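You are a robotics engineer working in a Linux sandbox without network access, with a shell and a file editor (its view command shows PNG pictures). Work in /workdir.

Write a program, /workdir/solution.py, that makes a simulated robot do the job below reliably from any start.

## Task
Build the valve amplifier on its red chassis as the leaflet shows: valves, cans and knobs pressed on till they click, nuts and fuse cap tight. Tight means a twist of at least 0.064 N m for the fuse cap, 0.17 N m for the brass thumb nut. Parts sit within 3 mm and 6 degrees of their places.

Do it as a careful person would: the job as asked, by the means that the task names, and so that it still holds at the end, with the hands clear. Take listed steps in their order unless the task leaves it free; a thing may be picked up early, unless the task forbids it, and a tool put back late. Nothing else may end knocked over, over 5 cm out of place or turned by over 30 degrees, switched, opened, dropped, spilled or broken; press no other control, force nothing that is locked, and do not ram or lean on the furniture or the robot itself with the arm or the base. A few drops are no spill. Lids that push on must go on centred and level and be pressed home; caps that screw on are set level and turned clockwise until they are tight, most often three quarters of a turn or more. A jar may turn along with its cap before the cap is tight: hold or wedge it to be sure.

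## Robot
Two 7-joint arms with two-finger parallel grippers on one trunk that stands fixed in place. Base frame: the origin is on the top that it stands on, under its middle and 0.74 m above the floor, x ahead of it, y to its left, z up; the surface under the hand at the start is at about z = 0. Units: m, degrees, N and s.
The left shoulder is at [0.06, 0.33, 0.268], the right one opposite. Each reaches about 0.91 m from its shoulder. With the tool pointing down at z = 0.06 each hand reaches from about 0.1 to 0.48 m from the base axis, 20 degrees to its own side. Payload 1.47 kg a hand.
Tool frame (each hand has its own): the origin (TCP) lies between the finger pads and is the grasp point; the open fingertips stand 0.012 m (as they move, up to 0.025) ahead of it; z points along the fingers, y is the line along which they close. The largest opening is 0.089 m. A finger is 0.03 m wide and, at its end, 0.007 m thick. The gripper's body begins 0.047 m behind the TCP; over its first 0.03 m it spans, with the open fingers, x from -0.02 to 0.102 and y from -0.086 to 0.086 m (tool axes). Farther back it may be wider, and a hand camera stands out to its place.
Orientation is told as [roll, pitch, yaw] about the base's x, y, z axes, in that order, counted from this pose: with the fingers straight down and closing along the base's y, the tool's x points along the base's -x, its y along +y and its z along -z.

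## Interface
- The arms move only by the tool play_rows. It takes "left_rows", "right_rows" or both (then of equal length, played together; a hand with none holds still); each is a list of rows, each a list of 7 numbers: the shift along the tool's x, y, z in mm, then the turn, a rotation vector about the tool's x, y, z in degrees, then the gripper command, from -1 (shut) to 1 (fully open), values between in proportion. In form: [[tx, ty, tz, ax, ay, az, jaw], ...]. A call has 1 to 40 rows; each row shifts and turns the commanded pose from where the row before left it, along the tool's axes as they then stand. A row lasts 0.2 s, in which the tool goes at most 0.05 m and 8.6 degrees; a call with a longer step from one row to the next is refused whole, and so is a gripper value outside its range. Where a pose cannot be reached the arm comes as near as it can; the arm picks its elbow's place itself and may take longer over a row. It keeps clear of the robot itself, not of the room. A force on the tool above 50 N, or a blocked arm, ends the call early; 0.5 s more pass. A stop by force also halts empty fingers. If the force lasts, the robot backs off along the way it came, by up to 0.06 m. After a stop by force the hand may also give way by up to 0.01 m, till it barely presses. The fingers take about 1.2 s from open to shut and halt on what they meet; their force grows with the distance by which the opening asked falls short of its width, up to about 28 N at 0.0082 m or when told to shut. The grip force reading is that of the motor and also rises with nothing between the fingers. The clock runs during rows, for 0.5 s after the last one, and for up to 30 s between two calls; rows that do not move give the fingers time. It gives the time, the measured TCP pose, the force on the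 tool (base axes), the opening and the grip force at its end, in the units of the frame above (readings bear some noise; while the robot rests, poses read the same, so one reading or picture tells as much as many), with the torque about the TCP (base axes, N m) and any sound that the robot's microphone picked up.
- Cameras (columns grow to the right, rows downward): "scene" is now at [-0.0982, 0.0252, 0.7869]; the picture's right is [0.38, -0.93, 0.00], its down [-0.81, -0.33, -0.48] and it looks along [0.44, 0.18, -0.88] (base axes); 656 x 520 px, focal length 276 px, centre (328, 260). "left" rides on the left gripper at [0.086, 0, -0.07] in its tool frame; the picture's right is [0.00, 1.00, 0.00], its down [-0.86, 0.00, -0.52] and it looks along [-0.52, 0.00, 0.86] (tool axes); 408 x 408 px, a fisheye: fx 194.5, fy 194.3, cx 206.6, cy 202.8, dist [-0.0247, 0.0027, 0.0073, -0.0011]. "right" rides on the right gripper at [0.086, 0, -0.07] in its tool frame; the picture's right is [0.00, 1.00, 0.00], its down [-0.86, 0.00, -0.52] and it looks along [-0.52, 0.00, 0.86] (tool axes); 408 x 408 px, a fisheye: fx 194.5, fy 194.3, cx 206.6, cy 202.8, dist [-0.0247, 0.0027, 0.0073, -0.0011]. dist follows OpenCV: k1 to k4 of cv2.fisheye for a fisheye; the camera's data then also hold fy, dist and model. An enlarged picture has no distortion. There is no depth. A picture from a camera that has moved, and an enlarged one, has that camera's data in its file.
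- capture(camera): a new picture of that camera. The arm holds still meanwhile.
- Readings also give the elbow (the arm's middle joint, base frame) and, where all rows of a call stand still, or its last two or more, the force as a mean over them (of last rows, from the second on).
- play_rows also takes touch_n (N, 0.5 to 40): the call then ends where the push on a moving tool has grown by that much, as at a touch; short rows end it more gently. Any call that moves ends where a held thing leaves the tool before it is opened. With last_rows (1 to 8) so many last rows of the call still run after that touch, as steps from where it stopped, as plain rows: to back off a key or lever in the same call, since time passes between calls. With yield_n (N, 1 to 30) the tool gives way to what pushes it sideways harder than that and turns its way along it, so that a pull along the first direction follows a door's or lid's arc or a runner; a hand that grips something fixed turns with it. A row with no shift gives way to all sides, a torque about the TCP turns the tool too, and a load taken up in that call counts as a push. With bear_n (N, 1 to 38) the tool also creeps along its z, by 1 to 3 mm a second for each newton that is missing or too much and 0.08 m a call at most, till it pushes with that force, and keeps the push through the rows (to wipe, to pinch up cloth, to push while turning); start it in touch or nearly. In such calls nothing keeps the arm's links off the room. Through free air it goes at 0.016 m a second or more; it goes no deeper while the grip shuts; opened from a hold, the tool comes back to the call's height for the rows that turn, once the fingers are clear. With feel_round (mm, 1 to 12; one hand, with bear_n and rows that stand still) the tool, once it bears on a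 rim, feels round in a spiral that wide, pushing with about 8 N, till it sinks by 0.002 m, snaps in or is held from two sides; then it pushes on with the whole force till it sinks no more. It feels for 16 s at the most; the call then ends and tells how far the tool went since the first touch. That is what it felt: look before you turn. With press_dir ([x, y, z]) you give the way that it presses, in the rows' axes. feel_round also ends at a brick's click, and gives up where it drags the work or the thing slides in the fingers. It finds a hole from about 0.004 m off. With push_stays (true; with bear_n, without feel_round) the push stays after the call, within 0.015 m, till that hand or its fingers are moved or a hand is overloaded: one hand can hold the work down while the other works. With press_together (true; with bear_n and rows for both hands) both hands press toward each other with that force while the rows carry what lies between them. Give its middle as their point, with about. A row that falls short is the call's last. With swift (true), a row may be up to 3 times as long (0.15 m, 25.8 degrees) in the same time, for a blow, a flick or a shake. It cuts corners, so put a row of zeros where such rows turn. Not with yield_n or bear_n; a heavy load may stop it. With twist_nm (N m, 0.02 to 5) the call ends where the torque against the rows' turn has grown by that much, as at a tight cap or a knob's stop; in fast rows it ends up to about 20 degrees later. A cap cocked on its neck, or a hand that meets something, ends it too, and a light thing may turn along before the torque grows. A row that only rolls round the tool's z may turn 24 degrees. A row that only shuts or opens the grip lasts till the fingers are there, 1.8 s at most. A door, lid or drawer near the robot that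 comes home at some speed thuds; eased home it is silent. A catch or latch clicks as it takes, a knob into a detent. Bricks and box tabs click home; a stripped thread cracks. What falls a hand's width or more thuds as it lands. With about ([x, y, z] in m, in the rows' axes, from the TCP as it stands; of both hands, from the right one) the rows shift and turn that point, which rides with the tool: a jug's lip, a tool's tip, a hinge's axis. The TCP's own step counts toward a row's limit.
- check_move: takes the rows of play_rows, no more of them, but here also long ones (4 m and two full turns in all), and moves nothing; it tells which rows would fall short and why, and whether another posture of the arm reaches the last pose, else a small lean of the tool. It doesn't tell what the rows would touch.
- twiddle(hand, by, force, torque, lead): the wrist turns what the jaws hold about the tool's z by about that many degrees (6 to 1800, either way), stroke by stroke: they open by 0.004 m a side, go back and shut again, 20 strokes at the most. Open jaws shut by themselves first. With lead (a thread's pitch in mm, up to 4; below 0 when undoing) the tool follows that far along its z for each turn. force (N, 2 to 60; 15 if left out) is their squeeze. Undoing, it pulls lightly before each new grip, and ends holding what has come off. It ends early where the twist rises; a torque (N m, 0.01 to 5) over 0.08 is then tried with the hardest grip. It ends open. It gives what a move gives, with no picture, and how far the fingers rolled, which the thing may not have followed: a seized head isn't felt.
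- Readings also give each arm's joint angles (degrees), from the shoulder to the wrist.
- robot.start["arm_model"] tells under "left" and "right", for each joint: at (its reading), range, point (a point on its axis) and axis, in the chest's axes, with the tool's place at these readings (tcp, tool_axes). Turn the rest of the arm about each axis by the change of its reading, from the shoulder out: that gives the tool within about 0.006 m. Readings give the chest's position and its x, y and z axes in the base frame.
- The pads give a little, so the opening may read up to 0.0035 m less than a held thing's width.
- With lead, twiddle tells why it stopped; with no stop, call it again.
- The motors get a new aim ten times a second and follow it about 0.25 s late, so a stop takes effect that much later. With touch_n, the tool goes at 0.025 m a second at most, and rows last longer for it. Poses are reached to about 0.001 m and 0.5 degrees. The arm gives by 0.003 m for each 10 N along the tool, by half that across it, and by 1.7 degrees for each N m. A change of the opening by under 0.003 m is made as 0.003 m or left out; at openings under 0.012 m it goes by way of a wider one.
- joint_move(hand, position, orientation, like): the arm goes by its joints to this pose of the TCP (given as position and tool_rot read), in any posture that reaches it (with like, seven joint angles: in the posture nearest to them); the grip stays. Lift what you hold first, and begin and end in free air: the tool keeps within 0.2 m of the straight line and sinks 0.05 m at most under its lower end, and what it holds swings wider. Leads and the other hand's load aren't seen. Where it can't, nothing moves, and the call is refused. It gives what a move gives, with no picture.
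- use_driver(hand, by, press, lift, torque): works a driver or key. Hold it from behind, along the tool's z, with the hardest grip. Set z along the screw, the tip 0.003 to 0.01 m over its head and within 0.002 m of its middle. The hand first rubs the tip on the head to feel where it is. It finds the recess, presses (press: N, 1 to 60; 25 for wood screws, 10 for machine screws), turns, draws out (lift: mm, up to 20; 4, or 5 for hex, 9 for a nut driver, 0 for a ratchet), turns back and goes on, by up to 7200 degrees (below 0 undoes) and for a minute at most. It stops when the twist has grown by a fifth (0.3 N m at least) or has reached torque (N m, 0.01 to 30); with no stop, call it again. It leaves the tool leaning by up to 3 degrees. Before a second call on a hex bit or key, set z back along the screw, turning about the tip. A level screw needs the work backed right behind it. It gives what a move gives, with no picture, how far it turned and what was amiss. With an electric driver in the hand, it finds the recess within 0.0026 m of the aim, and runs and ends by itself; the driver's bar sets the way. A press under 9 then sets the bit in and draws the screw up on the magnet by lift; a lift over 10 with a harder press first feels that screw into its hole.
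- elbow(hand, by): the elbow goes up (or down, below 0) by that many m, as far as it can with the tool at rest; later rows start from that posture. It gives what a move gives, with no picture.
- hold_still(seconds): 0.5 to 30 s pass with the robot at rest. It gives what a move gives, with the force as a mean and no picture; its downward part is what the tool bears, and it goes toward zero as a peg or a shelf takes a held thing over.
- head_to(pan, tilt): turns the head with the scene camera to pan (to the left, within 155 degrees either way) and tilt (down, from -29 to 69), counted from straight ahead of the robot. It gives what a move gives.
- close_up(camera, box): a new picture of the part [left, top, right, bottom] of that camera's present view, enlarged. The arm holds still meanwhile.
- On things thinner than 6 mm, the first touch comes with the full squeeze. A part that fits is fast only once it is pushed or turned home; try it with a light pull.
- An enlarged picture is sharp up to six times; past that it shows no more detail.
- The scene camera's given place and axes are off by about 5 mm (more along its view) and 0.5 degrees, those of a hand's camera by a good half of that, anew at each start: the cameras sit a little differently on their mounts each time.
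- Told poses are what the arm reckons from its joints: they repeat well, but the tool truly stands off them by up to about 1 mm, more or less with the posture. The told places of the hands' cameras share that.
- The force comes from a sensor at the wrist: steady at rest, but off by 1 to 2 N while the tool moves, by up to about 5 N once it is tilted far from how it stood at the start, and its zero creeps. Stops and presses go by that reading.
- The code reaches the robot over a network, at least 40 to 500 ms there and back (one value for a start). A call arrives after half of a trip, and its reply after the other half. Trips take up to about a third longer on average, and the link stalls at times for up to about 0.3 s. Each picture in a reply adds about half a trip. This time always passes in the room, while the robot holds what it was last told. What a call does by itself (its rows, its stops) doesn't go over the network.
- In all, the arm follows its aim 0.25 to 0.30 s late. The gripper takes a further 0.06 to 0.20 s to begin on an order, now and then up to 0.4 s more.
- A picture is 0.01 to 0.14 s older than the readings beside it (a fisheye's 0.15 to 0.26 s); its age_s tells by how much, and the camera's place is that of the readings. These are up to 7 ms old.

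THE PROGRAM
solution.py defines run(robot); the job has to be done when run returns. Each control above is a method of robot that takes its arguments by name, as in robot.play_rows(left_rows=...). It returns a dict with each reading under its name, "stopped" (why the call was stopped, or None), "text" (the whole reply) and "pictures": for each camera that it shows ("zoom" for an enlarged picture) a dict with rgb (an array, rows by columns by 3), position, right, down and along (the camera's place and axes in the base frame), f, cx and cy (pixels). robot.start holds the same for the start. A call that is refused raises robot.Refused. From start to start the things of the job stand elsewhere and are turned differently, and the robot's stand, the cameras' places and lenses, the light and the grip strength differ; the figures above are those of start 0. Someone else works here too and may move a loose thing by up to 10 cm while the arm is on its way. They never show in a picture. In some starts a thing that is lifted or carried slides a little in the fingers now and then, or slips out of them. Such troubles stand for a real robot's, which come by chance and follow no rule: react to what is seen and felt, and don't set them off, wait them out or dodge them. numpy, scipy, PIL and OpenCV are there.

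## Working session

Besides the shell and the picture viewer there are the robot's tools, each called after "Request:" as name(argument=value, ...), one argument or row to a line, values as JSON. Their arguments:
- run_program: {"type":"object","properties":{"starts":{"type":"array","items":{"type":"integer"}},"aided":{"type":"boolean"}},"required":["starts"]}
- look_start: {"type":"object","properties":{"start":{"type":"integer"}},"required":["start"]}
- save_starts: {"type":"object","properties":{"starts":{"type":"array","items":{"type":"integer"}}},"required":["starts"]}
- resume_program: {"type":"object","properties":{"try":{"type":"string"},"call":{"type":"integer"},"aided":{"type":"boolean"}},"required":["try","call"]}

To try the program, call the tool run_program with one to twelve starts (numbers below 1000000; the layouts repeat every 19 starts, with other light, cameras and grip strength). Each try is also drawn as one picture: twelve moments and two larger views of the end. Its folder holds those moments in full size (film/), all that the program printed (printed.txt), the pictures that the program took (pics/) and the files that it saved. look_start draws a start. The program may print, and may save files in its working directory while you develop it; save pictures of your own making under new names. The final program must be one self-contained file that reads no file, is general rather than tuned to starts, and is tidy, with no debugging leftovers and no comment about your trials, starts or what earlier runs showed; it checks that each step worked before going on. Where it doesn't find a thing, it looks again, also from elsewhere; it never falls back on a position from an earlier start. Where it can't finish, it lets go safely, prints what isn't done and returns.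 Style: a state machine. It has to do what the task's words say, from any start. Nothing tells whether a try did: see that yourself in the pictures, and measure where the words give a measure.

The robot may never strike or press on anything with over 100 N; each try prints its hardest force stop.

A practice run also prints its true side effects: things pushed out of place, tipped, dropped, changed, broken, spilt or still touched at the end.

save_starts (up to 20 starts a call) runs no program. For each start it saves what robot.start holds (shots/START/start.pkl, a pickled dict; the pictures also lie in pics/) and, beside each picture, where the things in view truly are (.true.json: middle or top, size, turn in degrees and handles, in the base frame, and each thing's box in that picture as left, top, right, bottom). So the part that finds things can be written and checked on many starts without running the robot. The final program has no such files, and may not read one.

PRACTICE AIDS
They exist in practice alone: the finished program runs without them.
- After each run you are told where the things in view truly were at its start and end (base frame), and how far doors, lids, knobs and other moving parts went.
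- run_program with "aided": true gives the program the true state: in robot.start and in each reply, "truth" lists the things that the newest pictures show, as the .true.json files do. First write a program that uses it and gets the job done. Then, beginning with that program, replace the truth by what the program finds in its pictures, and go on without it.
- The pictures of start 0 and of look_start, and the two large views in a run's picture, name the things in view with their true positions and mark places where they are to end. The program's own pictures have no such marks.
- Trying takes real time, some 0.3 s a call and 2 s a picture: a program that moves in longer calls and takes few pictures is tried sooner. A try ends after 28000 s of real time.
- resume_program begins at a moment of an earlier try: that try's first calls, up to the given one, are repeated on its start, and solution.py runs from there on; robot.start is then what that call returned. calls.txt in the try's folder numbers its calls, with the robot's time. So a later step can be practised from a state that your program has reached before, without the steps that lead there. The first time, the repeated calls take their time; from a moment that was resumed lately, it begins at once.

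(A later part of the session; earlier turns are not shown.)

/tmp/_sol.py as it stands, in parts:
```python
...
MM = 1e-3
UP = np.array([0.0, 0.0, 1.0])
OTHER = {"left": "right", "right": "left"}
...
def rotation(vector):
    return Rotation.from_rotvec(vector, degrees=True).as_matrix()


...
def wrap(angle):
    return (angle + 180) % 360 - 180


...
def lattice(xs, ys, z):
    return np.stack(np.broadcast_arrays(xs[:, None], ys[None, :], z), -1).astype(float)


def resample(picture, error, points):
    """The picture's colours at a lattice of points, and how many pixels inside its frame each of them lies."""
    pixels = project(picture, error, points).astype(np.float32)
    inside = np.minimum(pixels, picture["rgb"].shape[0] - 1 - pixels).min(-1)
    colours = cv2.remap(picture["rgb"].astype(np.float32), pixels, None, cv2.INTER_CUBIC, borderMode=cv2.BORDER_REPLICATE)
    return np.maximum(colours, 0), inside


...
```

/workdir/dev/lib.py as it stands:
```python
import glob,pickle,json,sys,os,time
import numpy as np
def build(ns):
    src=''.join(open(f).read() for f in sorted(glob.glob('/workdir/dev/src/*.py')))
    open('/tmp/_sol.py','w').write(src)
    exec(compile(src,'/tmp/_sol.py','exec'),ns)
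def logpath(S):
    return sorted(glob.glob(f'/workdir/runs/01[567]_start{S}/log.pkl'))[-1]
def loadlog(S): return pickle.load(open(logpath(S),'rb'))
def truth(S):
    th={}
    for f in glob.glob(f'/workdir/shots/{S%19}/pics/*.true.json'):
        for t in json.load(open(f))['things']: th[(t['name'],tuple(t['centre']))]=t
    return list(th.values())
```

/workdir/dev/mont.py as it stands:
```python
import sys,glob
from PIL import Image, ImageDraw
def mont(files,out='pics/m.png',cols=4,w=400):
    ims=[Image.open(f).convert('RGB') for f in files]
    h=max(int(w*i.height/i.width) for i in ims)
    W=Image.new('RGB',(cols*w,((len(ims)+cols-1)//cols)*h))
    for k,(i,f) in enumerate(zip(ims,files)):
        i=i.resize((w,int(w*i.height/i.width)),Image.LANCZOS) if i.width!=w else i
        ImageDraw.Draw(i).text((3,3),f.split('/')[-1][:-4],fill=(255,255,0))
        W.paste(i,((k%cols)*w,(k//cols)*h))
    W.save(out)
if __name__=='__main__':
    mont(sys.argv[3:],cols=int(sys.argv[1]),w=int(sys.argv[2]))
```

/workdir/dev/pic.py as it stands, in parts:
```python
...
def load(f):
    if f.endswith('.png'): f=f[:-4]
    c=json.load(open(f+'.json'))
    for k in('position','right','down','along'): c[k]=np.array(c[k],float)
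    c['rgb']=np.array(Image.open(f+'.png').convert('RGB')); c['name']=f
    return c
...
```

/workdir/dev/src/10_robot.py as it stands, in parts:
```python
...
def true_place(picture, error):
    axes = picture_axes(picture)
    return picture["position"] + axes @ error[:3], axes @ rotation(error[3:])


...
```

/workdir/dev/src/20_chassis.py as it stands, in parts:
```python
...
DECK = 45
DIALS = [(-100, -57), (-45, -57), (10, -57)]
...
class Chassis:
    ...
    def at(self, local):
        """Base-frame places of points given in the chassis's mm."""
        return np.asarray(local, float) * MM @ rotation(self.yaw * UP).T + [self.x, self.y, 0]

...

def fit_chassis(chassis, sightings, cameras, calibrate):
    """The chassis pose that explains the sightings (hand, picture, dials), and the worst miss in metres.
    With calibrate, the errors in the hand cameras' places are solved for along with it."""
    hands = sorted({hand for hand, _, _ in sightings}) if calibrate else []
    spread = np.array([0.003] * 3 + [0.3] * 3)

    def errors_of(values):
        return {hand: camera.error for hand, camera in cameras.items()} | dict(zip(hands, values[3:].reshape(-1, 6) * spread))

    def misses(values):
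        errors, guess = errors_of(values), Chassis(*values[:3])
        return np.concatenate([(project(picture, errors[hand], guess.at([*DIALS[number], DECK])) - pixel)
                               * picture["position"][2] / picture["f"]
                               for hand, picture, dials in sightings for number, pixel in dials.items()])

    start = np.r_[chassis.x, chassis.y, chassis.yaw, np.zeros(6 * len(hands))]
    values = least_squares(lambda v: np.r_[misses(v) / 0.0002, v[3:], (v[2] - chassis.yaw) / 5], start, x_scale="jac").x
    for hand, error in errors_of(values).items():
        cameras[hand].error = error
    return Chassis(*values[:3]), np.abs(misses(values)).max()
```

```bash
cd /workdir/dev && python3 - <<'E'
import re
s=open('src/20_chassis.py').read()
old=s[s.index("def fit_chassis"):]
new='''def fit_chassis(chassis, sightings, cameras, calibrate):
    """The chassis pose that explains the sightings (hand, picture, dials), and the worst miss in metres.
    With calibrate, the errors in the hand cameras' places are solved for along with it."""
    hands = sorted({hand for hand, _, _ in sightings}) if calibrate else []
    spread = np.array([0.003, 0.003, 0.005, 0.25, 0.25, 0.2])

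    def errors_of(values):
        return {hand: camera.error for hand, camera in cameras.items()} | dict(zip(hands, values[3:].reshape(-1, 6) * spread))

    def misses(values):
        errors, guess = errors_of(values), Chassis(*values[:3])
        return [np.array([on_level(picture, errors[hand], pixel, DECK * MM) - guess.at([*DIALS[number], DECK])
                          for number, pixel in dials.items()])[:, :2] for hand, picture, dials in sightings if dials]

    def residuals(values):
        """The arm's own error shifts a whole picture, so that the shape in it counts for more than its place."""
        weighted = [np.r_[miss.mean(0) / 0.0005, (miss - miss.mean(0)).ravel() / 0.00015] for miss in misses(values)]
        return np.concatenate([*weighted, values[3:], [(values[2] - chassis.yaw) / 5]])

    values = least_squares(residuals, np.r_[chassis.x, chassis.y, chassis.yaw, np.zeros(6 * len(hands))], x_scale="jac").x
    for hand, error in errors_of(values).items():
        cameras[hand].error = error
    return Chassis(*values[:3]), np.abs(np.vstack(misses(values))).max()


'''
open('src/20_chassis.py','w').write(s.replace(old,new))
s=open('src/10_robot.py').read()
s=s.rstrip('\n')+'''


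def on_level(picture, error, pixel, z):
    """Where the ray through a pixel meets the given height."""
    eye, axes = true_place(picture, error)
    ray = axes @ np.r_[(pixel - [picture["cx"] - 0.5, picture["cy"] - 0.5]) / picture["f"], 1]
    return eye + ray * (z - eye[2]) / ray[2]


'''
open('src/10_robot.py','w').write(s)
E
cat > c3.py <<'E'
from lib import *
build(globals())
np.set_printoptions(precision=2,suppress=True,linewidth=200)
D=pickle.load(open('/tmp/dials.pkl','rb'))
class Cam: 
    def __init__(s): s.error=np.zeros(6)
cal={};L=[]
for S,(x,y,yaw,found,poses) in D.items():
    t=[t for t in truth(S) if 'chassis' in t['name']][0]; T=Chassis(*t['centre'][:2],t['yaw'])
    cams={h:Cam() for h in OTHER}
    c,e=fit_chassis(Chassis(x,y,yaw),found,cams,True)
    d=np.array([c.x-T.x,c.y-T.y,0])@rotation(T.yaw*UP)*1000
    L.append([*d[:2],wrap(c.yaw-T.yaw)])
    print(S,t['yaw'],np.array(L[-1]),'%.2f'%(e*1000),[np.r_[k.error[:3]*1000,k.error[3:]].round(2) for k in cams.values()])
    cal[S]=((c.x,c.y,c.yaw),{h:k.error for h,k in cams.items()})
print(np.mean(L,0),np.std(L,0))
pickle.dump(cal,open('/workdir/dev/cal.pkl','wb'))
E
python3 c3.py
```

```text
100 -90.0 [ 0.96 -0.64 -0.32] 0.28 [array([ 0.45, -0.55,  1.35,  0.04,  0.1 , -0.03]), array([-1.42,  0.85,  4.64,  0.12,  0.05,  0.05])]
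101 -99.0 [-0.29  0.22 -0.43] 0.51 [array([-0.52,  1.09,  2.19,  0.03, -0.12, -0.12]), array([-0.5 , -2.35, -4.32,  0.08,  0.25,  0.12])]
102 5.0 [ 0.06  0.44 -0.19] 0.75 [array([ 0.07, -1.31,  1.5 , -0.01, -0.06, -0.02]), array([  2.14,  -0.54, -10.36,  -0.14,  -0.09,   0.01])]
103 174.0 [ 0.15 -0.3  -0.24] 0.35 [array([-0.32, -2.22, -0.56,  0.11, -0.09,  0.04]), array([ 1.95, -2.09, -0.05,  0.1 , -0.22, -0.04])]
104 -90.0 [-0.2  -0.17 -0.18] 0.80 [array([-0.3 ,  3.53,  5.72, -0.17, -0.21, -0.19]), array([-0.01,  1.83,  1.77,  0.01, -0.13,  0.02])]
105 -147.0 [-0.59 -0.65  0.24] 0.44 [array([-1.98, -1.51,  5.65,  0.12, -0.09,  0.02]), array([-3.23, -0.25, -7.13, -0.09,  0.1 , -0.07])]
106 -90.0 [-0.63 -0.83  0.01] 1.31 [array([ 0.26,  0.8 , -0.91, -0.03,  0.04, -0.06]), array([-2.35, -2.53, -0.66, -0.12,  0.23, -0.08])]
107 -90.0 [ 0.68 -0.11 -0.13] 0.46 [array([ 3.07, -1.1 , -1.56,  0.04,  0.16,  0.09]), array([ 1.83,  1.28,  2.64,  0.11,  0.12, -0.03])]
108 16.0 [ 0.3  -0.91 -0.44] 0.39 [array([ 1.36, -1.54,  3.52,  0.15,  0.05, -0.04]), array([ 0.38, -1.09,  2.57, -0.07,  0.18, -0.02])]
109 -90.0 [ 0.96 -0.8  -0.23] 0.96 [array([ 1.58,  0.23,  3.29, -0.25, -0.03,  0.07]), array([ 0.85,  0.5 , -0.17,  0.13,  0.22,  0.13])]
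110 22.0 [0.53 0.27 0.61] 0.70 [array([ 1.13,  0.2 ,  2.03,  0.09, -0.16,  0.13]), array([ 0.66, -3.03, -0.02, -0.04, -0.02, -0.09])]
111 176.0 [ 1.02  0.35 -0.11] 0.72 [array([ 0.01, -1.45,  1.65, -0.01, -0.03,  0.13]), array([-0.58, -1.46, -2.34, -0.05,  0.2 , -0.11])]
112 -7.0 [ 0.58 -0.64  0.  ] 1.09 [array([-0.57,  1.14, -3.92,  0.2 , -0.12,  0.18]), array([ 0.79, -3.84,  0.13,  0.18,  0.17, -0.06])]
113 178.0 [-0.26 -0.25 -0.34] 0.89 [array([-2.68, -0.78,  1.72,  0.07, -0.18,  0.1 ]), array([ 1.36,  0.13, -4.72, -0.12,  0.01,  0.02])]
114 -159.0 [-0.   -0.04 -0.16] 0.89 [array([-0.44, -0.44, -3.65, -0.22,  0.16, -0.09]), array([ 1.18, -2.19,  1.81, -0.01,  0.26,  0.07])]
115 -90.0 [-0.03 -0.04  0.14] 1.02 [array([ 2.52, -2.6 , 10.6 , -0.16, -0.1 , -0.13]), array([-0.47,  0.51,  2.34,  0.16,  0.09, -0.06])]
116 -3.0 [-0.38  0.02  0.43] 0.32 [array([ 0.58, -3.51, -3.57,  0.16,  0.23, -0.24]), array([ 1.04,  2.  , -6.87, -0.25, -0.23,  0.13])]
117 -90.0 [-0.47  0.18 -0.05] 0.93 [array([-0.24,  0.6 , -3.53, -0.08, -0.12,  0.01]), array([-1.47, -3.64, -0.22,  0.01,  0.1 , -0.14])]
118 176.0 [ 0.73 -1.2   0.05] 0.74 [array([-0.68,  0.37,  1.59,  0.05, -0.03, -0.1 ]), array([ 0.21, -0.42,  6.85, -0.13, -0.25,  0.13])]
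[ 0.16 -0.27 -0.07] [0.53 0.47 0.27]
```

```bash
cd /workdir/dev && cat > v1.py <<'E'
from lib import *
build(globals())
from PIL import Image
cal=pickle.load(open('cal.pkl','rb'))
REG={'right':(0.04,0.46,-0.34,0.10),'left':(0.08,0.50,0.28,0.72)}
def mosaic(S,h,k,step=0.0006):
    log=loadlog(S); x0,x1,y0,y1=REG[h]
    pts=lattice(np.arange(x0,x1,step),np.arange(y0,y1,step),0.0)
    out=np.zeros(pts.shape); best=np.zeros(pts.shape[:2])
    for l in log:
        if l[0]==f'sur{k}' and l[1]==h:
            c,i=resample(l[2],cal[S][1][h],pts); s=i>best; out[s]=c[s]; best[s]=i[s]; eye=l[2]['position']
    print(S,h,k,eye.round(3),l[2]['f'],l[2]['rgb'].shape)
    return np.clip(out,0,255).astype(np.uint8)[::-1,::-1]
if __name__=='__main__':
    S=int(sys.argv[1])
    Image.fromarray(np.vstack([np.hstack([mosaic(S,h,k) for h in('left','right')]) for k in(0,1)])).save('../pics/m.png')
E
python3 v1.py 114
```

```text
114 left 0 [0.4   0.501 0.42 ] 717.1 (408, 408, 3)
114 right 0 [ 0.36  -0.119  0.42 ] 717.1 (408, 408, 3)Traceback (most recent call last):
  File "/workdir/dev/v1.py", line 17, in <module>
    Image.fromarray(np.vstack([np.hstack([mosaic(S,h,k) for h in('left','right')]) for k in(0,1)])).save('../pics/m.png')
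                               ~~~~~~~~~^^^^^^^^^^^^^^^^^^^^^^^^^^^^^^^^^^^^^^^^^^
    return _nx.concatenate(arrs, 1, dtype=dtype, casting=casting)
           ~~~~~~~~~~~~~~~^^^^^^^^^^^^^^^^^^^^^^^^^^^^^^^^^^^^^^^
ValueError: all the input array dimensions except for the concatenation axis must match exactly, but along dimension 0, the array at index 0 has size 700 and the array at index 1 has size 701
```

View /workdir/pics/m.png

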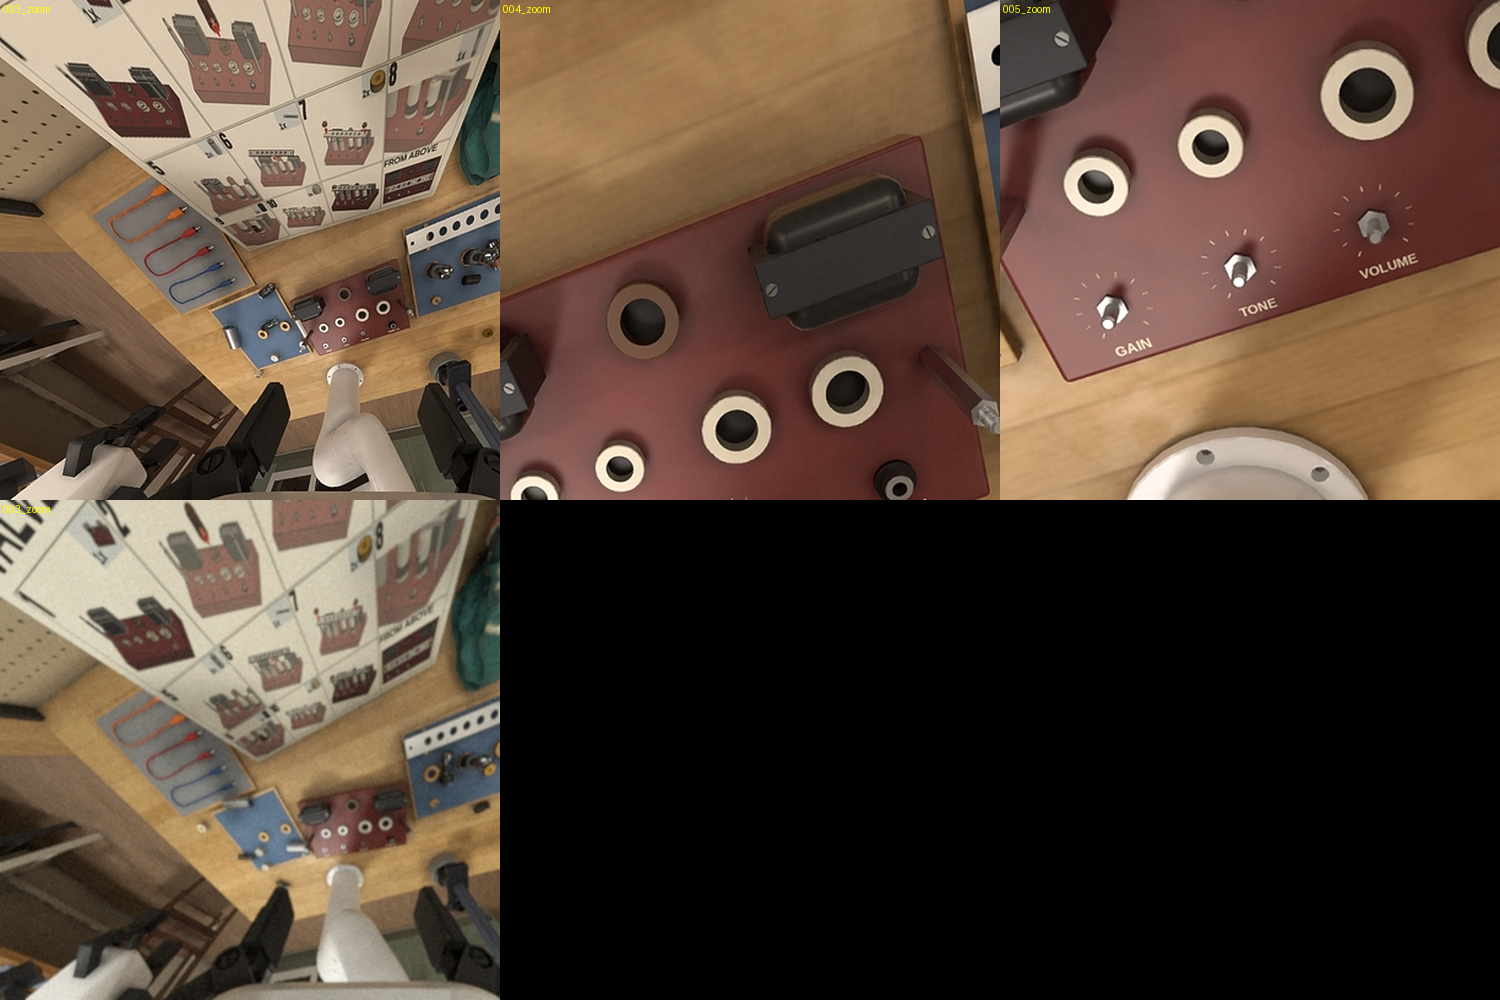

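```bash
cd /workdir/dev && sed -i 's/np.arange(x0,x1,step),np.arange(y0,y1,step)/x0+step*np.arange(int(.42\/step)),y0+step*np.arange(int(.44\/step))/' v1.py && python3 v1.py 114
```

```text
114 left 0 [0.4   0.501 0.42 ] 717.1 (408, 408, 3)
114 right 0 [ 0.36  -0.119  0.42 ] 717.1 (408, 408, 3)
114 left 1 [0.181 0.5   0.421] 717.1 (408, 408, 3)
114 right 1 [ 0.141 -0.12   0.421] 717.1 (408, 408, 3)
```

View /workdir/pics/m.png

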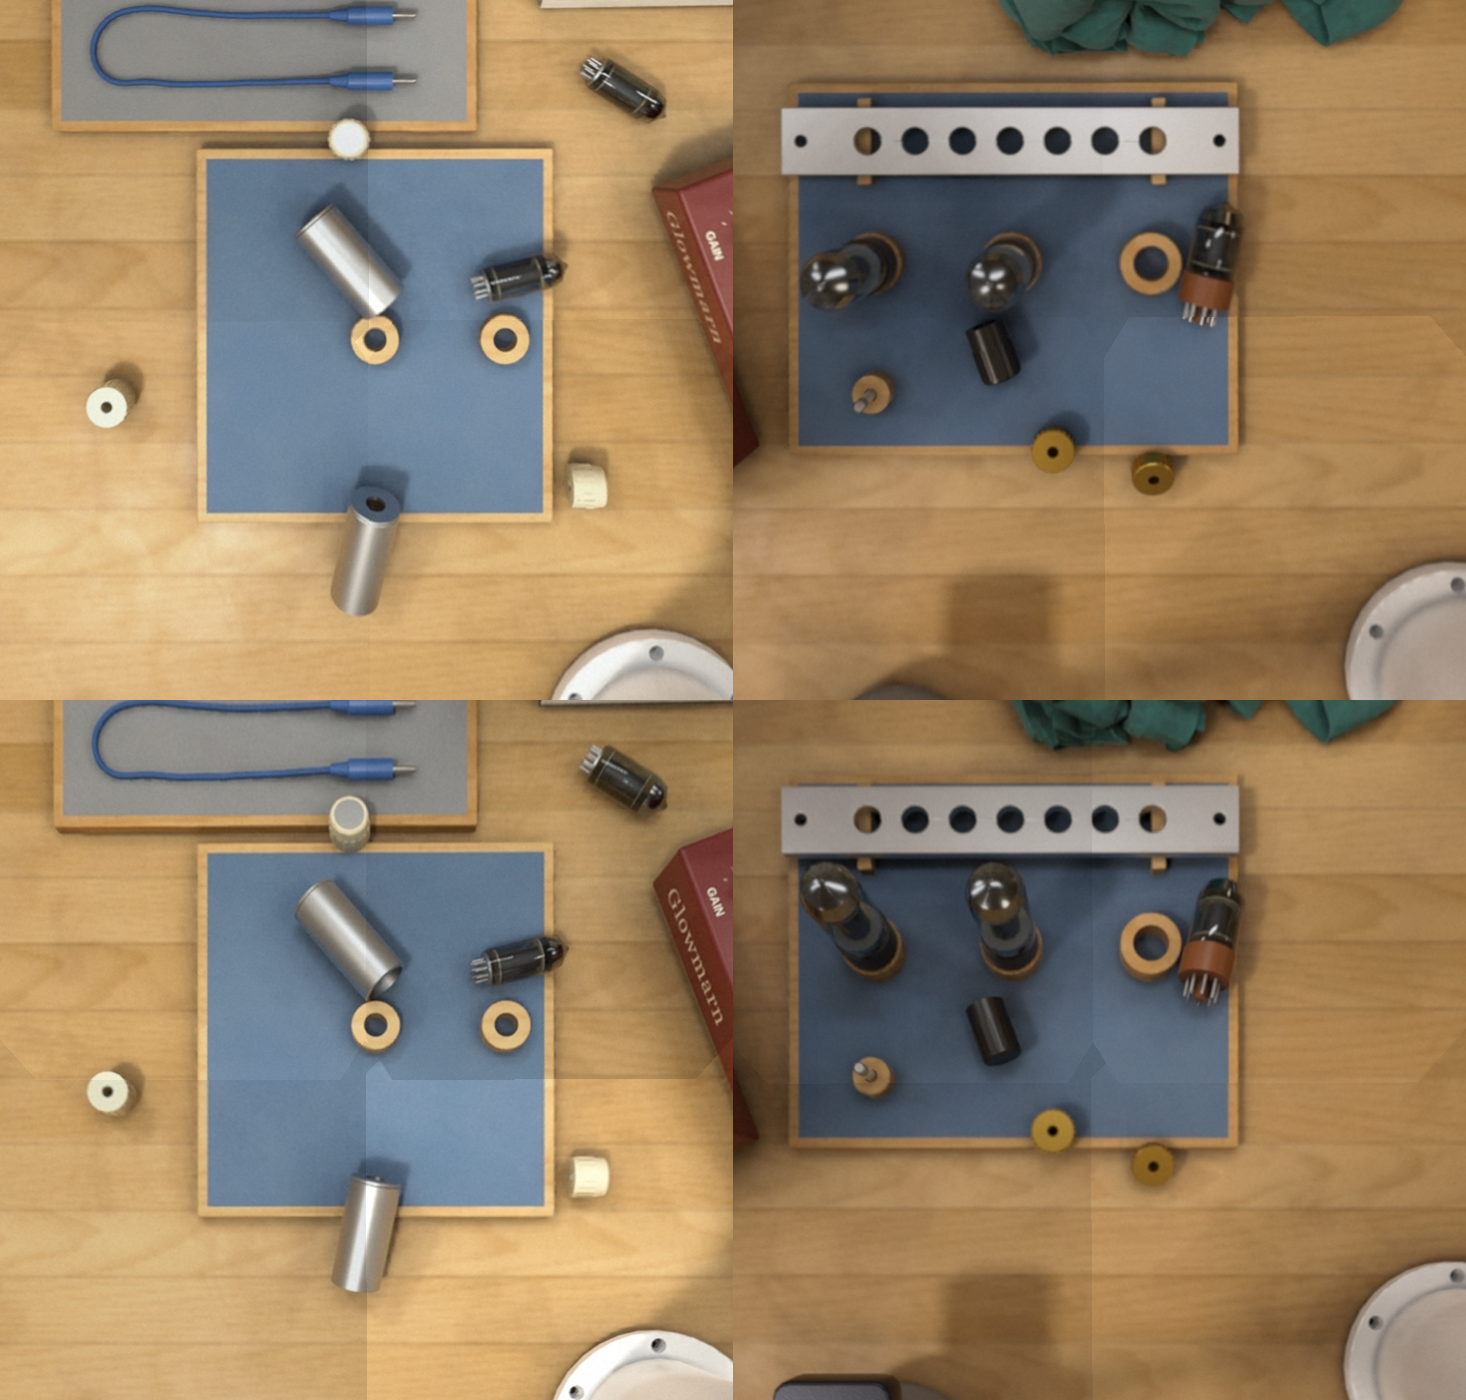

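```bash
cd /workdir/dev && cat > v2.py <<'E'
from v1 import *
h=sys.argv[1]; Ss=list(map(int,sys.argv[2:]))
ims=[mosaic(S,h,k,0.0009) for S in Ss for k in(0,1)]
while len(ims)%4: ims.append(ims[0]*0)
Image.fromarray(np.vstack([np.hstack(ims[i:i+4]) for i in range(0,len(ims),4)])).save('../pics/m.png')
E
python3 v2.py right 100 101 102 103 105 108 >/dev/null
```

```text
(no output)
```

View /workdir/pics/m.png

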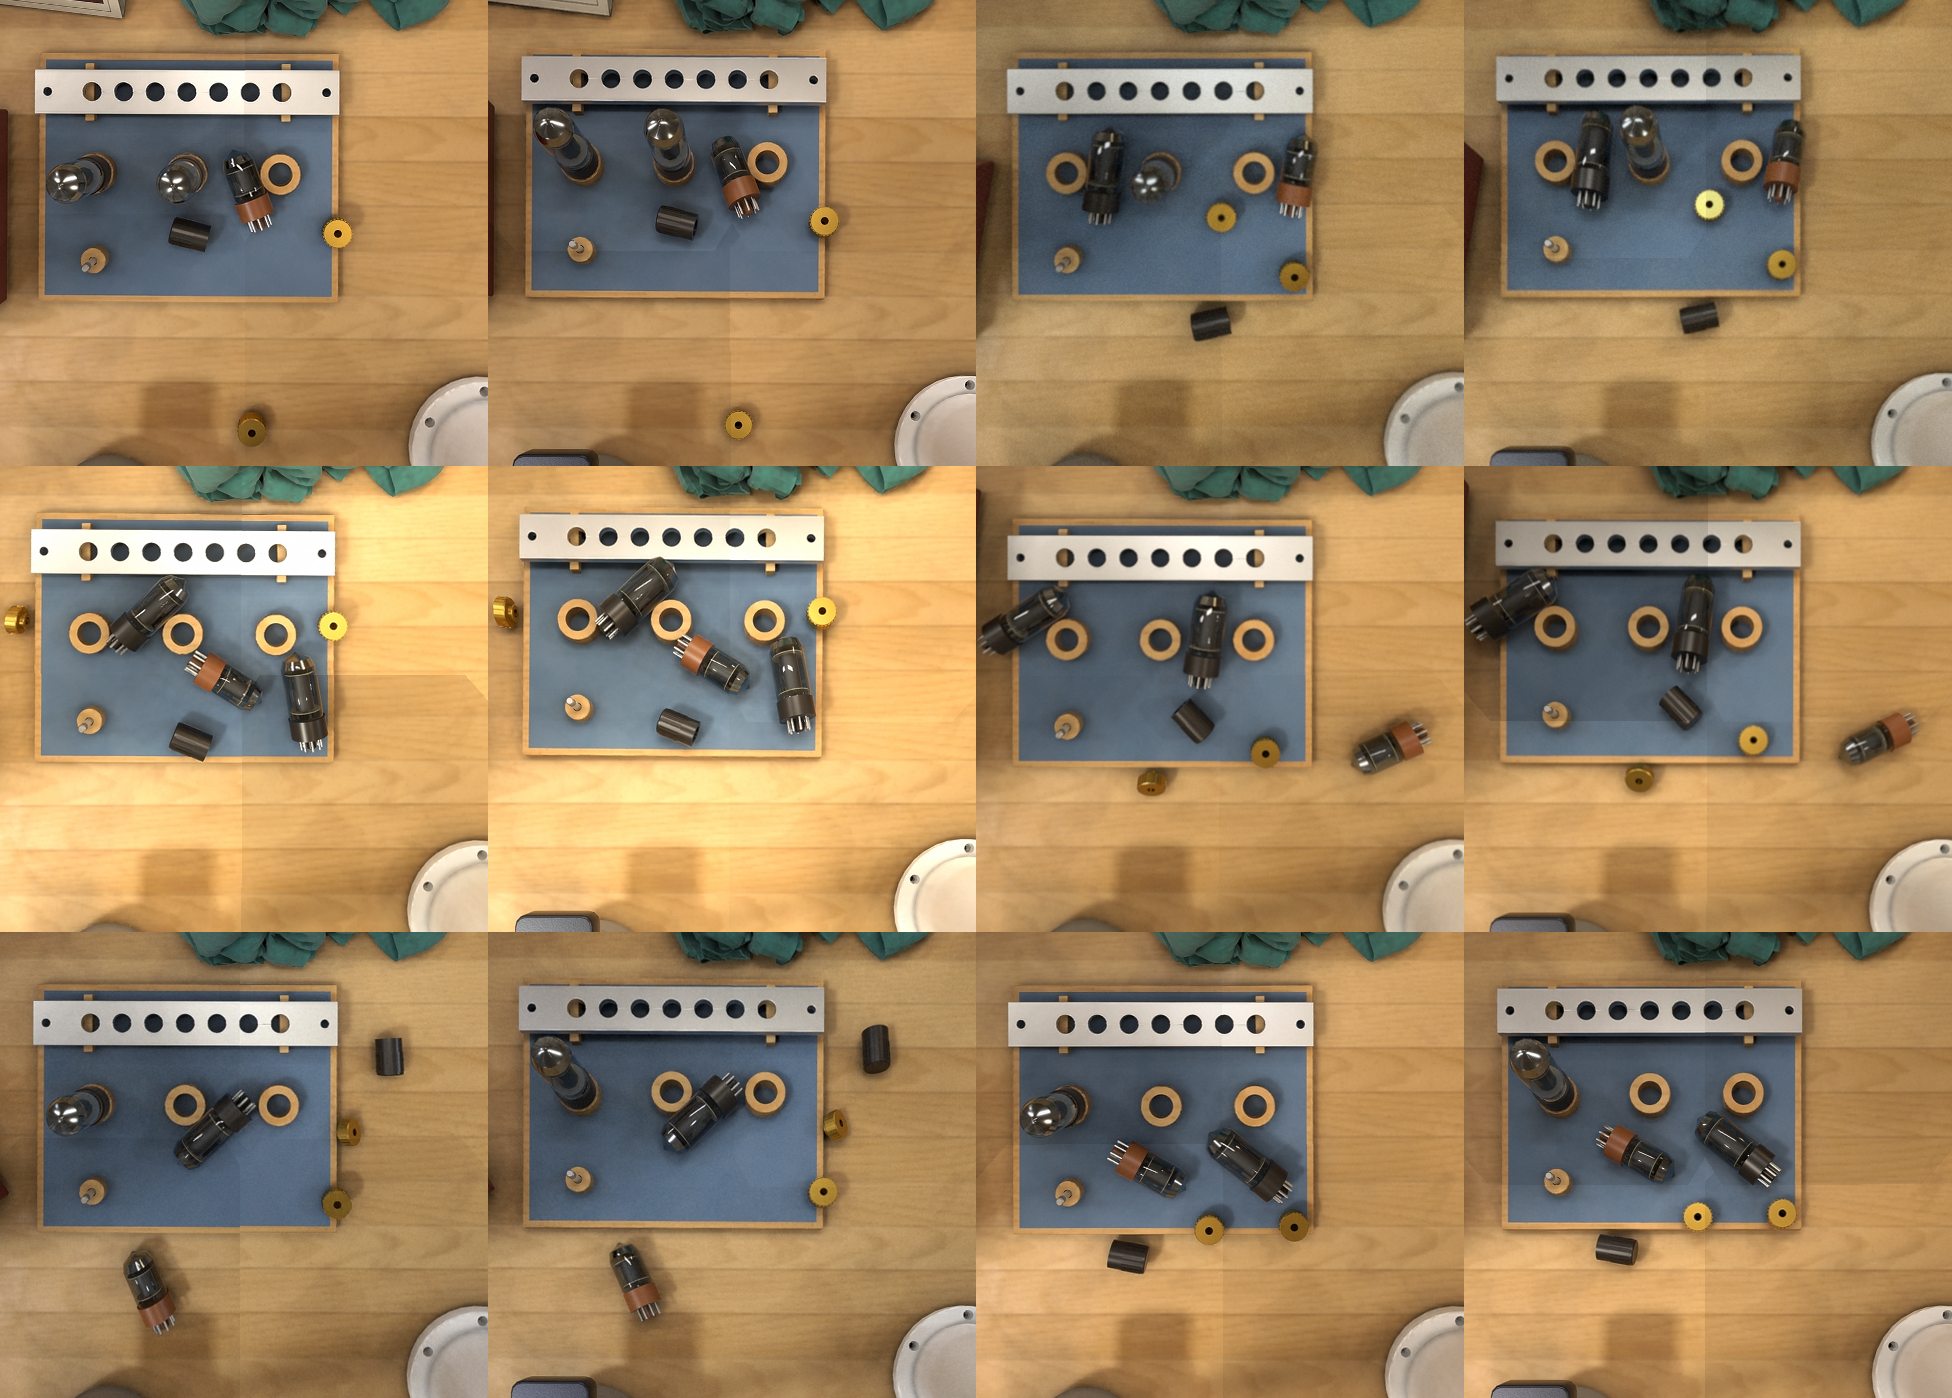

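```bash
cd /workdir/dev && python3 v2.py left 100 101 102 103 105 108 >/dev/null
```

```text
(no output)
```

View /workdir/pics/m.png

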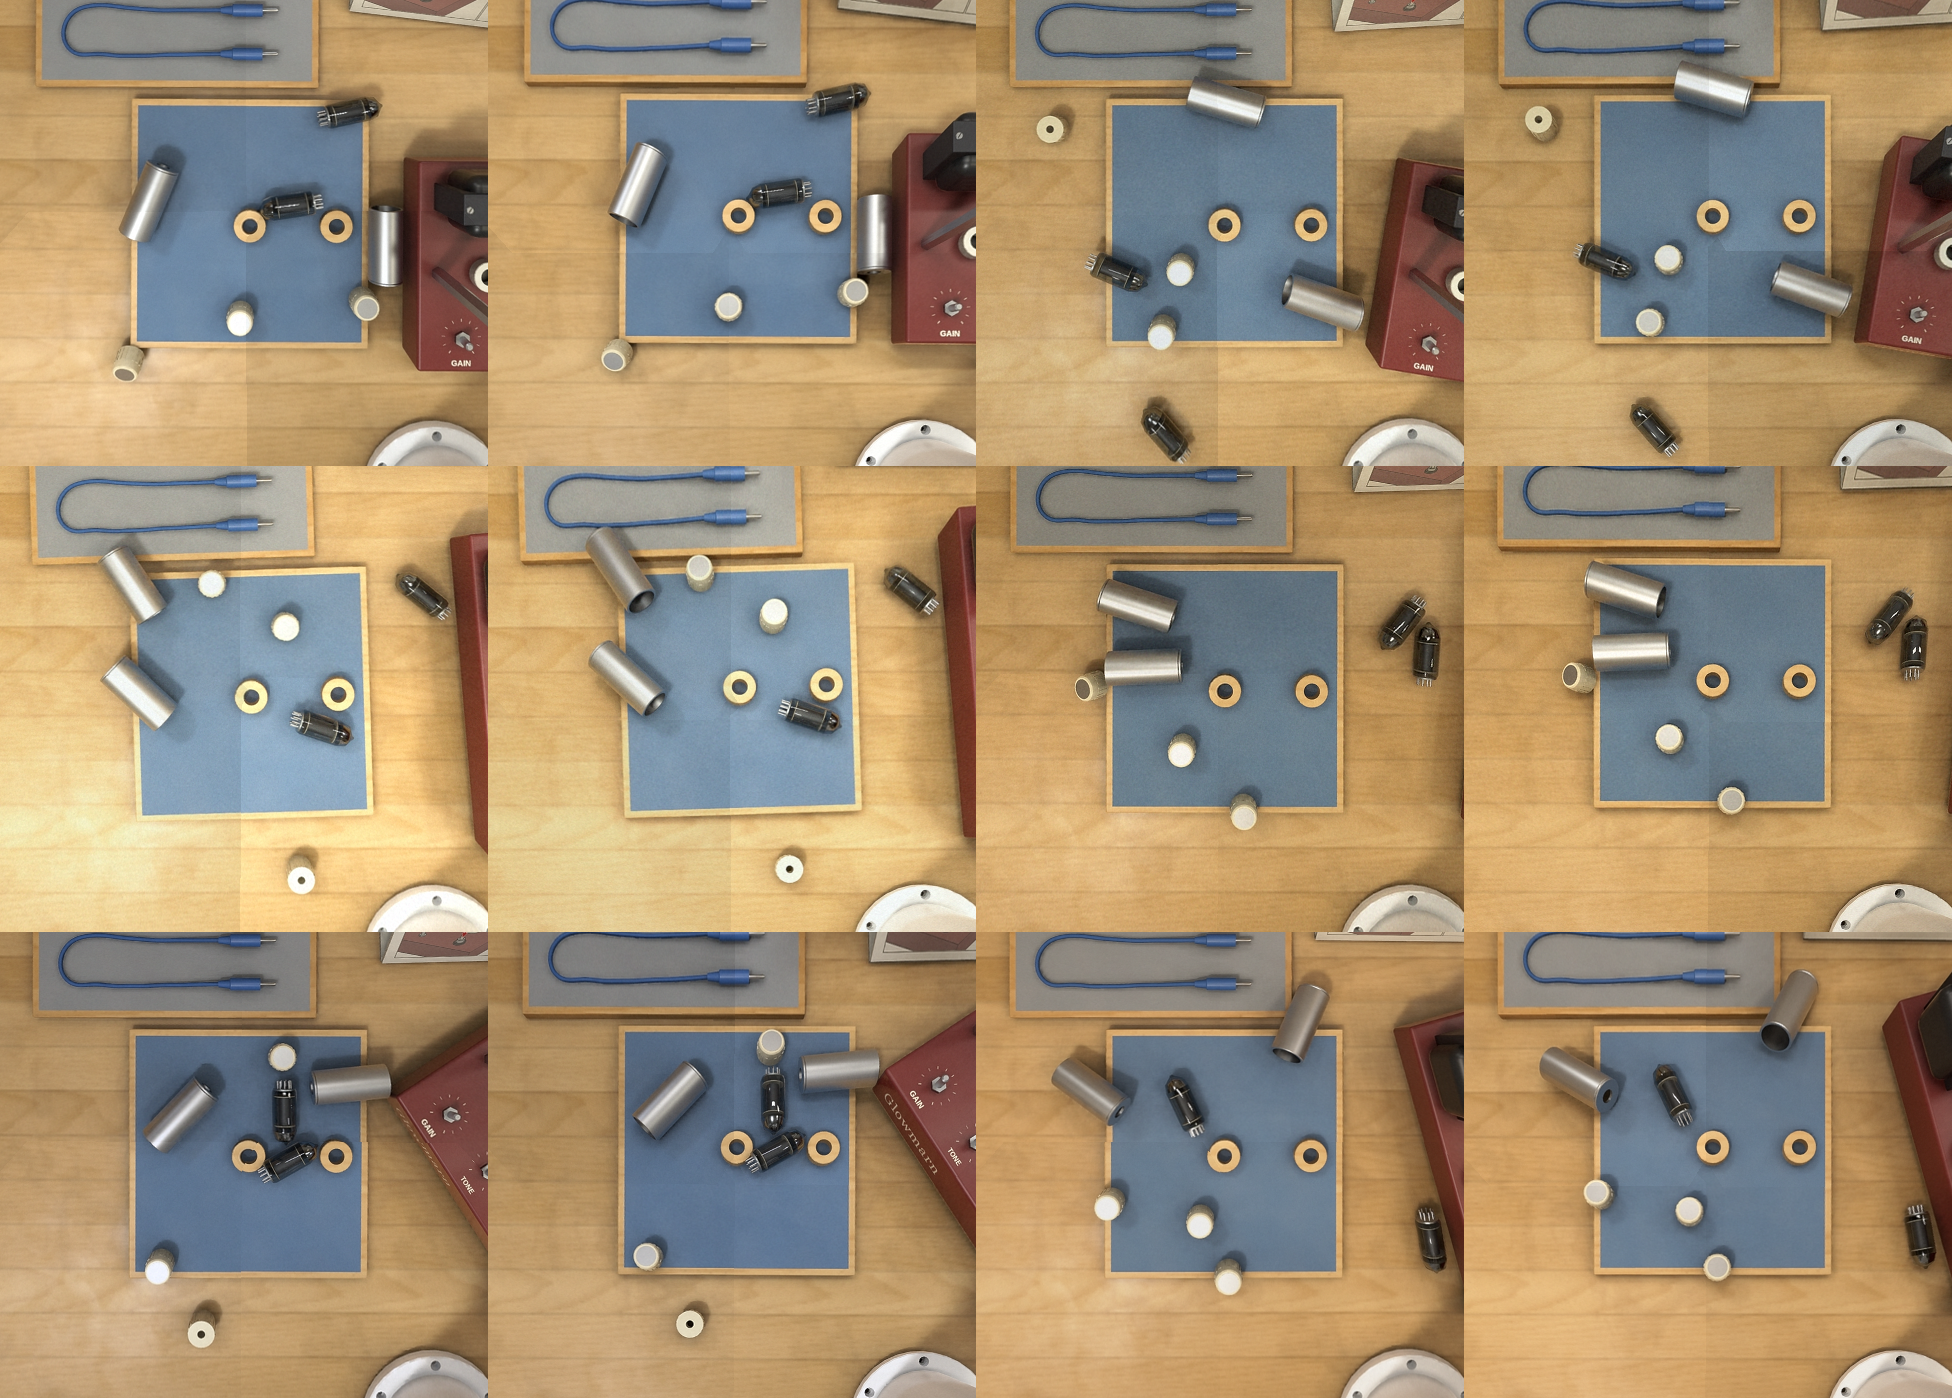

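```bash
cd /workdir && ls runs/004_start5/pics/*.png runs/007_start5/pics/*.png runs/009_start5/pics/*.png runs/005_start5/pics/*.png | tr '\n' ' '; python3 dev/mont.py 5 400 $(ls runs/004_start5/pics/*zoom.png | head -20)
```

```text
runs/004_start5/pics/000_left.png runs/004_start5/pics/000_right.png runs/004_start5/pics/000_scene.png runs/004_start5/pics/003_zoom.png runs/004_start5/pics/004_zoom.png runs/004_start5/pics/005_zoom.png runs/004_start5/pics/009_zoom.png runs/004_start5/pics/010_zoom.png runs/004_start5/pics/011_zoom.png runs/004_start5/pics/014_zoom.png runs/004_start5/pics/015_zoom.png runs/004_start5/pics/016_zoom.png runs/004_start5/pics/019_zoom.png runs/004_start5/pics/020_zoom.png runs/004_start5/pics/021_zoom.png runs/004_start5/pics/023_zoom.png runs/004_start5/pics/024_zoom.png runs/004_start5/pics/025_zoom.png runs/005_start5/pics/000_left.png runs/005_start5/pics/000_right.png runs/005_start5/pics/000_scene.png runs/005_start5/pics/018_right.png runs/005_start5/pics/021_right.png runs/005_start5/pics/038_scene.png runs/005_start5/pics/041_scene.png runs/007_start5/pics/000_left.png runs/007_start5/pics/000_right.png runs/007_start5/pics/000_scene.png runs/007_start5/pics/003_zoom.png runs/007_start5/pics/010_zoom.png runs/007_start5/pics/011_zoom.png runs/007_start5/pics/012_zoom.png runs/007_start5/pics/015_zoom.png runs/007_start5/pics/018_zoom.png runs/007_start5/pics/019_zoom.png runs/007_start5/pics/023_zoom.png runs/007_start5/pics/028_scene.png runs/009_start5/pics/000_left.png runs/009_start5/pics/000_right.png runs/009_start5/pics/000_scene.png runs/009_start5/pics/003_zoom.png runs/009_start5/pics/009_zoom.png runs/009_start5/pics/010_zoom.png runs/009_start5/pics/011_zoom.png runs/009_start5/pics/015_zoom.png runs/009_start5/pics/018_zoom.png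 runs/009_start5/pics/019_zoom.png runs/009_start5/pics/026_zoom.png runs/009_start5/pics/048_scene.png runs/009_start5/pics/051_zoom.png runs/009_start5/pics/058_zoom.png runs/009_start5/pics/059_zoom.png runs/009_start5/pics/060_zoom.png runs/009_start5/pics/063_zoom.png runs/009_start5/pics/067_zoom.png runs/009_start5/pics/068_zoom.png runs/009_start5/pics/096_scene.png 
```

View /workdir/pics/m.png

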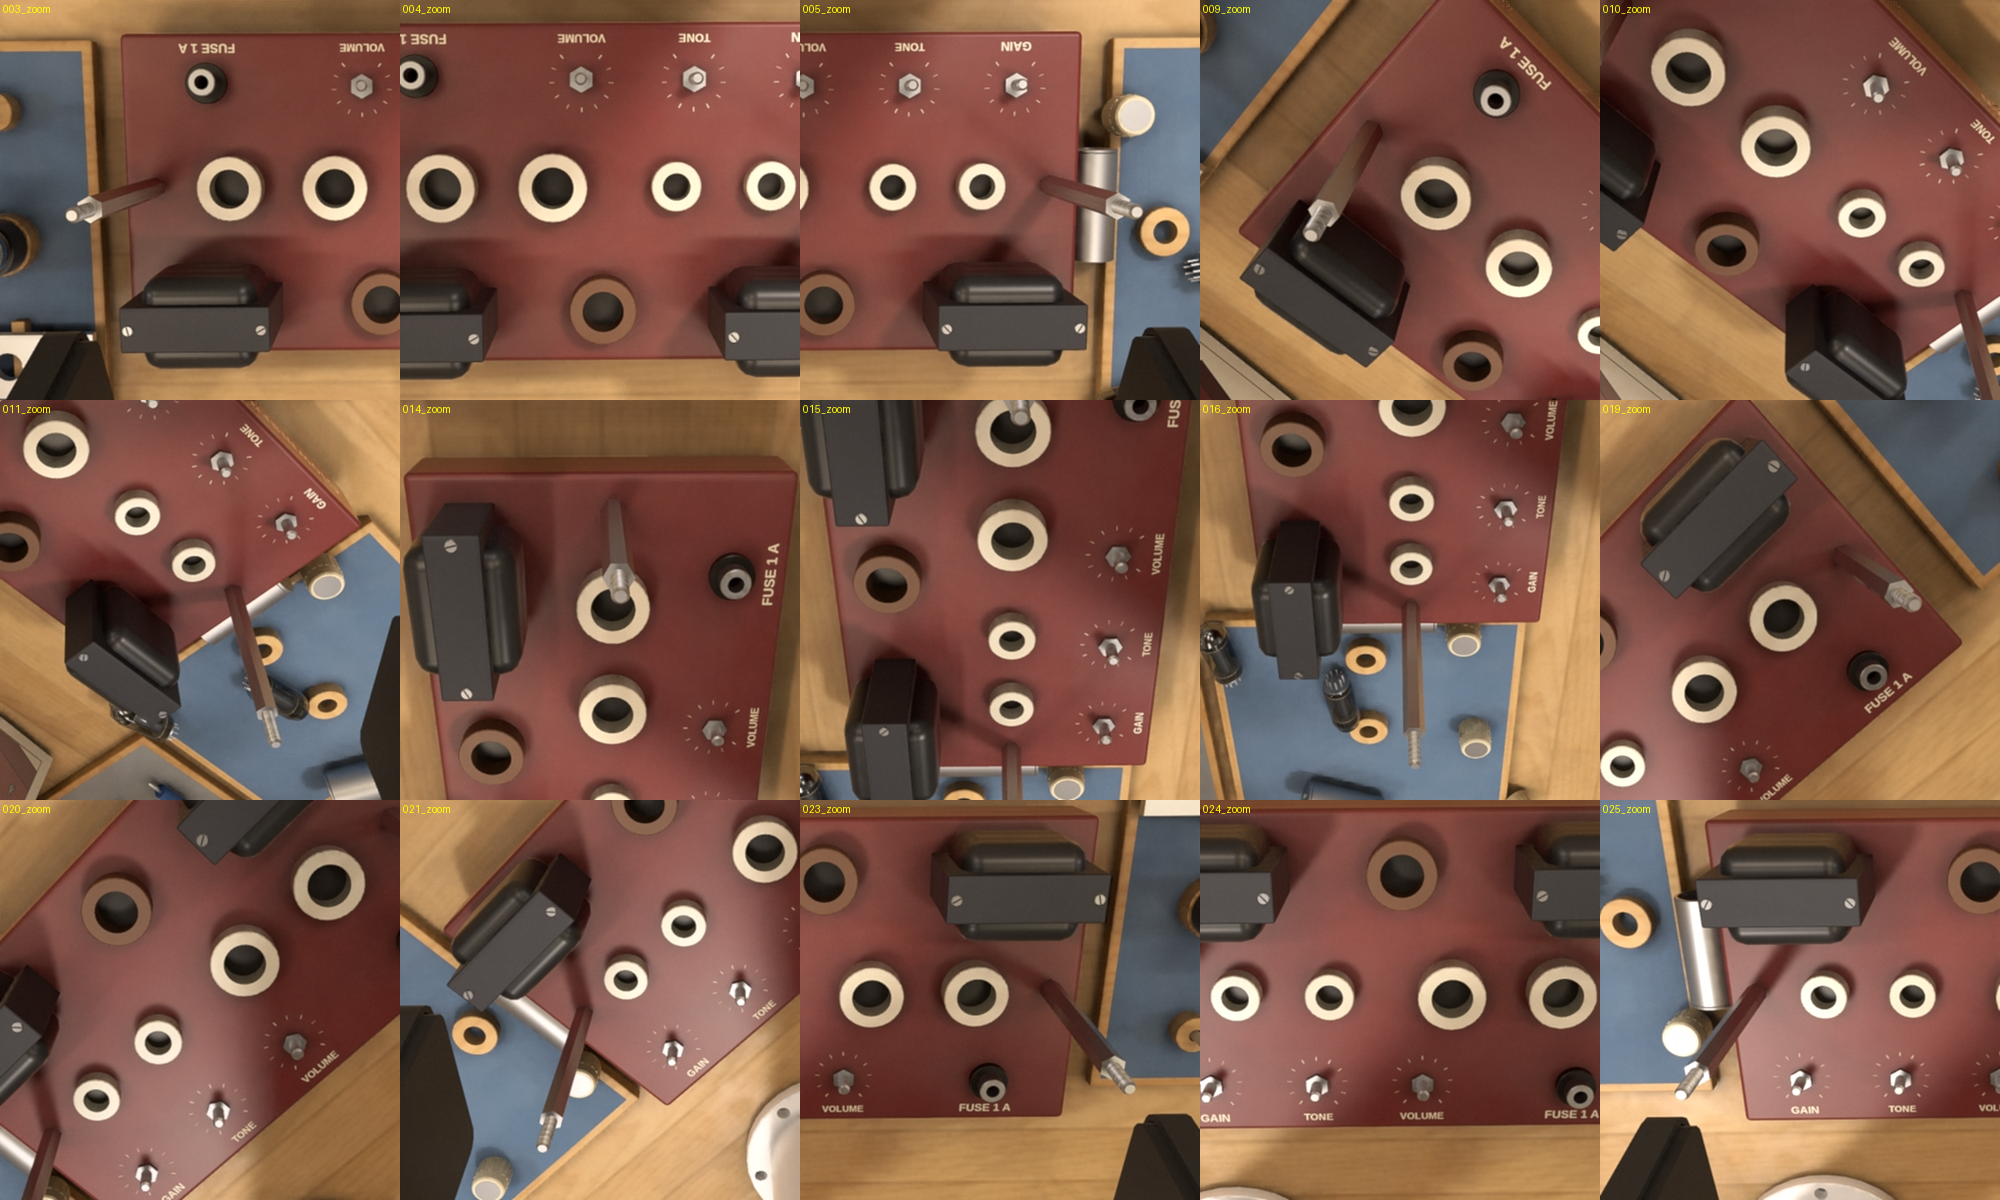

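```bash
cd /workdir/dev && cat > v3.py <<'E'
from lib import *
build(globals())
from PIL import Image,ImageDraw
cal=pickle.load(open('cal.pkl','rb'))
name=sys.argv[1]; half=float(sys.argv[2])*1e-3; px=int(sys.argv[3]); mint=float(sys.argv[4]); ims=[]
for S in range(100,119):
    log=loadlog(S)
    for t in truth(S):
        if name not in t['name'] or t['tilt']<mint: continue
        C=np.array(t['centre']); h='left' if C[1]>.2 else 'right'
        pts=lattice(C[0]-np.linspace(-half,half,px),C[1]-np.linspace(-half,half,px),C[2])
        for k in(0,1):
            out=np.zeros(pts.shape); best=np.zeros(pts.shape[:2])
            for l in log:
                if l[0]==f'sur{k}' and l[1]==h:
                    c,i=resample(l[2],cal[S][1][h],pts); s=i>best; out[s]=c[s]; best[s]=i[s]
            im=Image.fromarray(np.clip(out*float(sys.argv[5]),0,255).astype(np.uint8)); ImageDraw.Draw(im).text((1,1),f"{S} t{t['tilt']} z{C[2]*1000:.0f}",fill=(255,0,0)); ims.append(np.array(im))
n=1800//px//2*2
while len(ims)%n: ims.append(ims[0]*0)
Image.fromarray(np.vstack([np.hstack(ims[i:i+n]) for i in range(0,len(ims),n)][:1300//px])).save('../pics/m.png')
E
python3 v3.py nut 22 180 8 1.2; cp ../pics/m.png ../pics/m1.png;  python3 v3.py knob 22 180 8 1; cp ../pics/m.png ../pics/m2.png
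```

```text
(no output)
```

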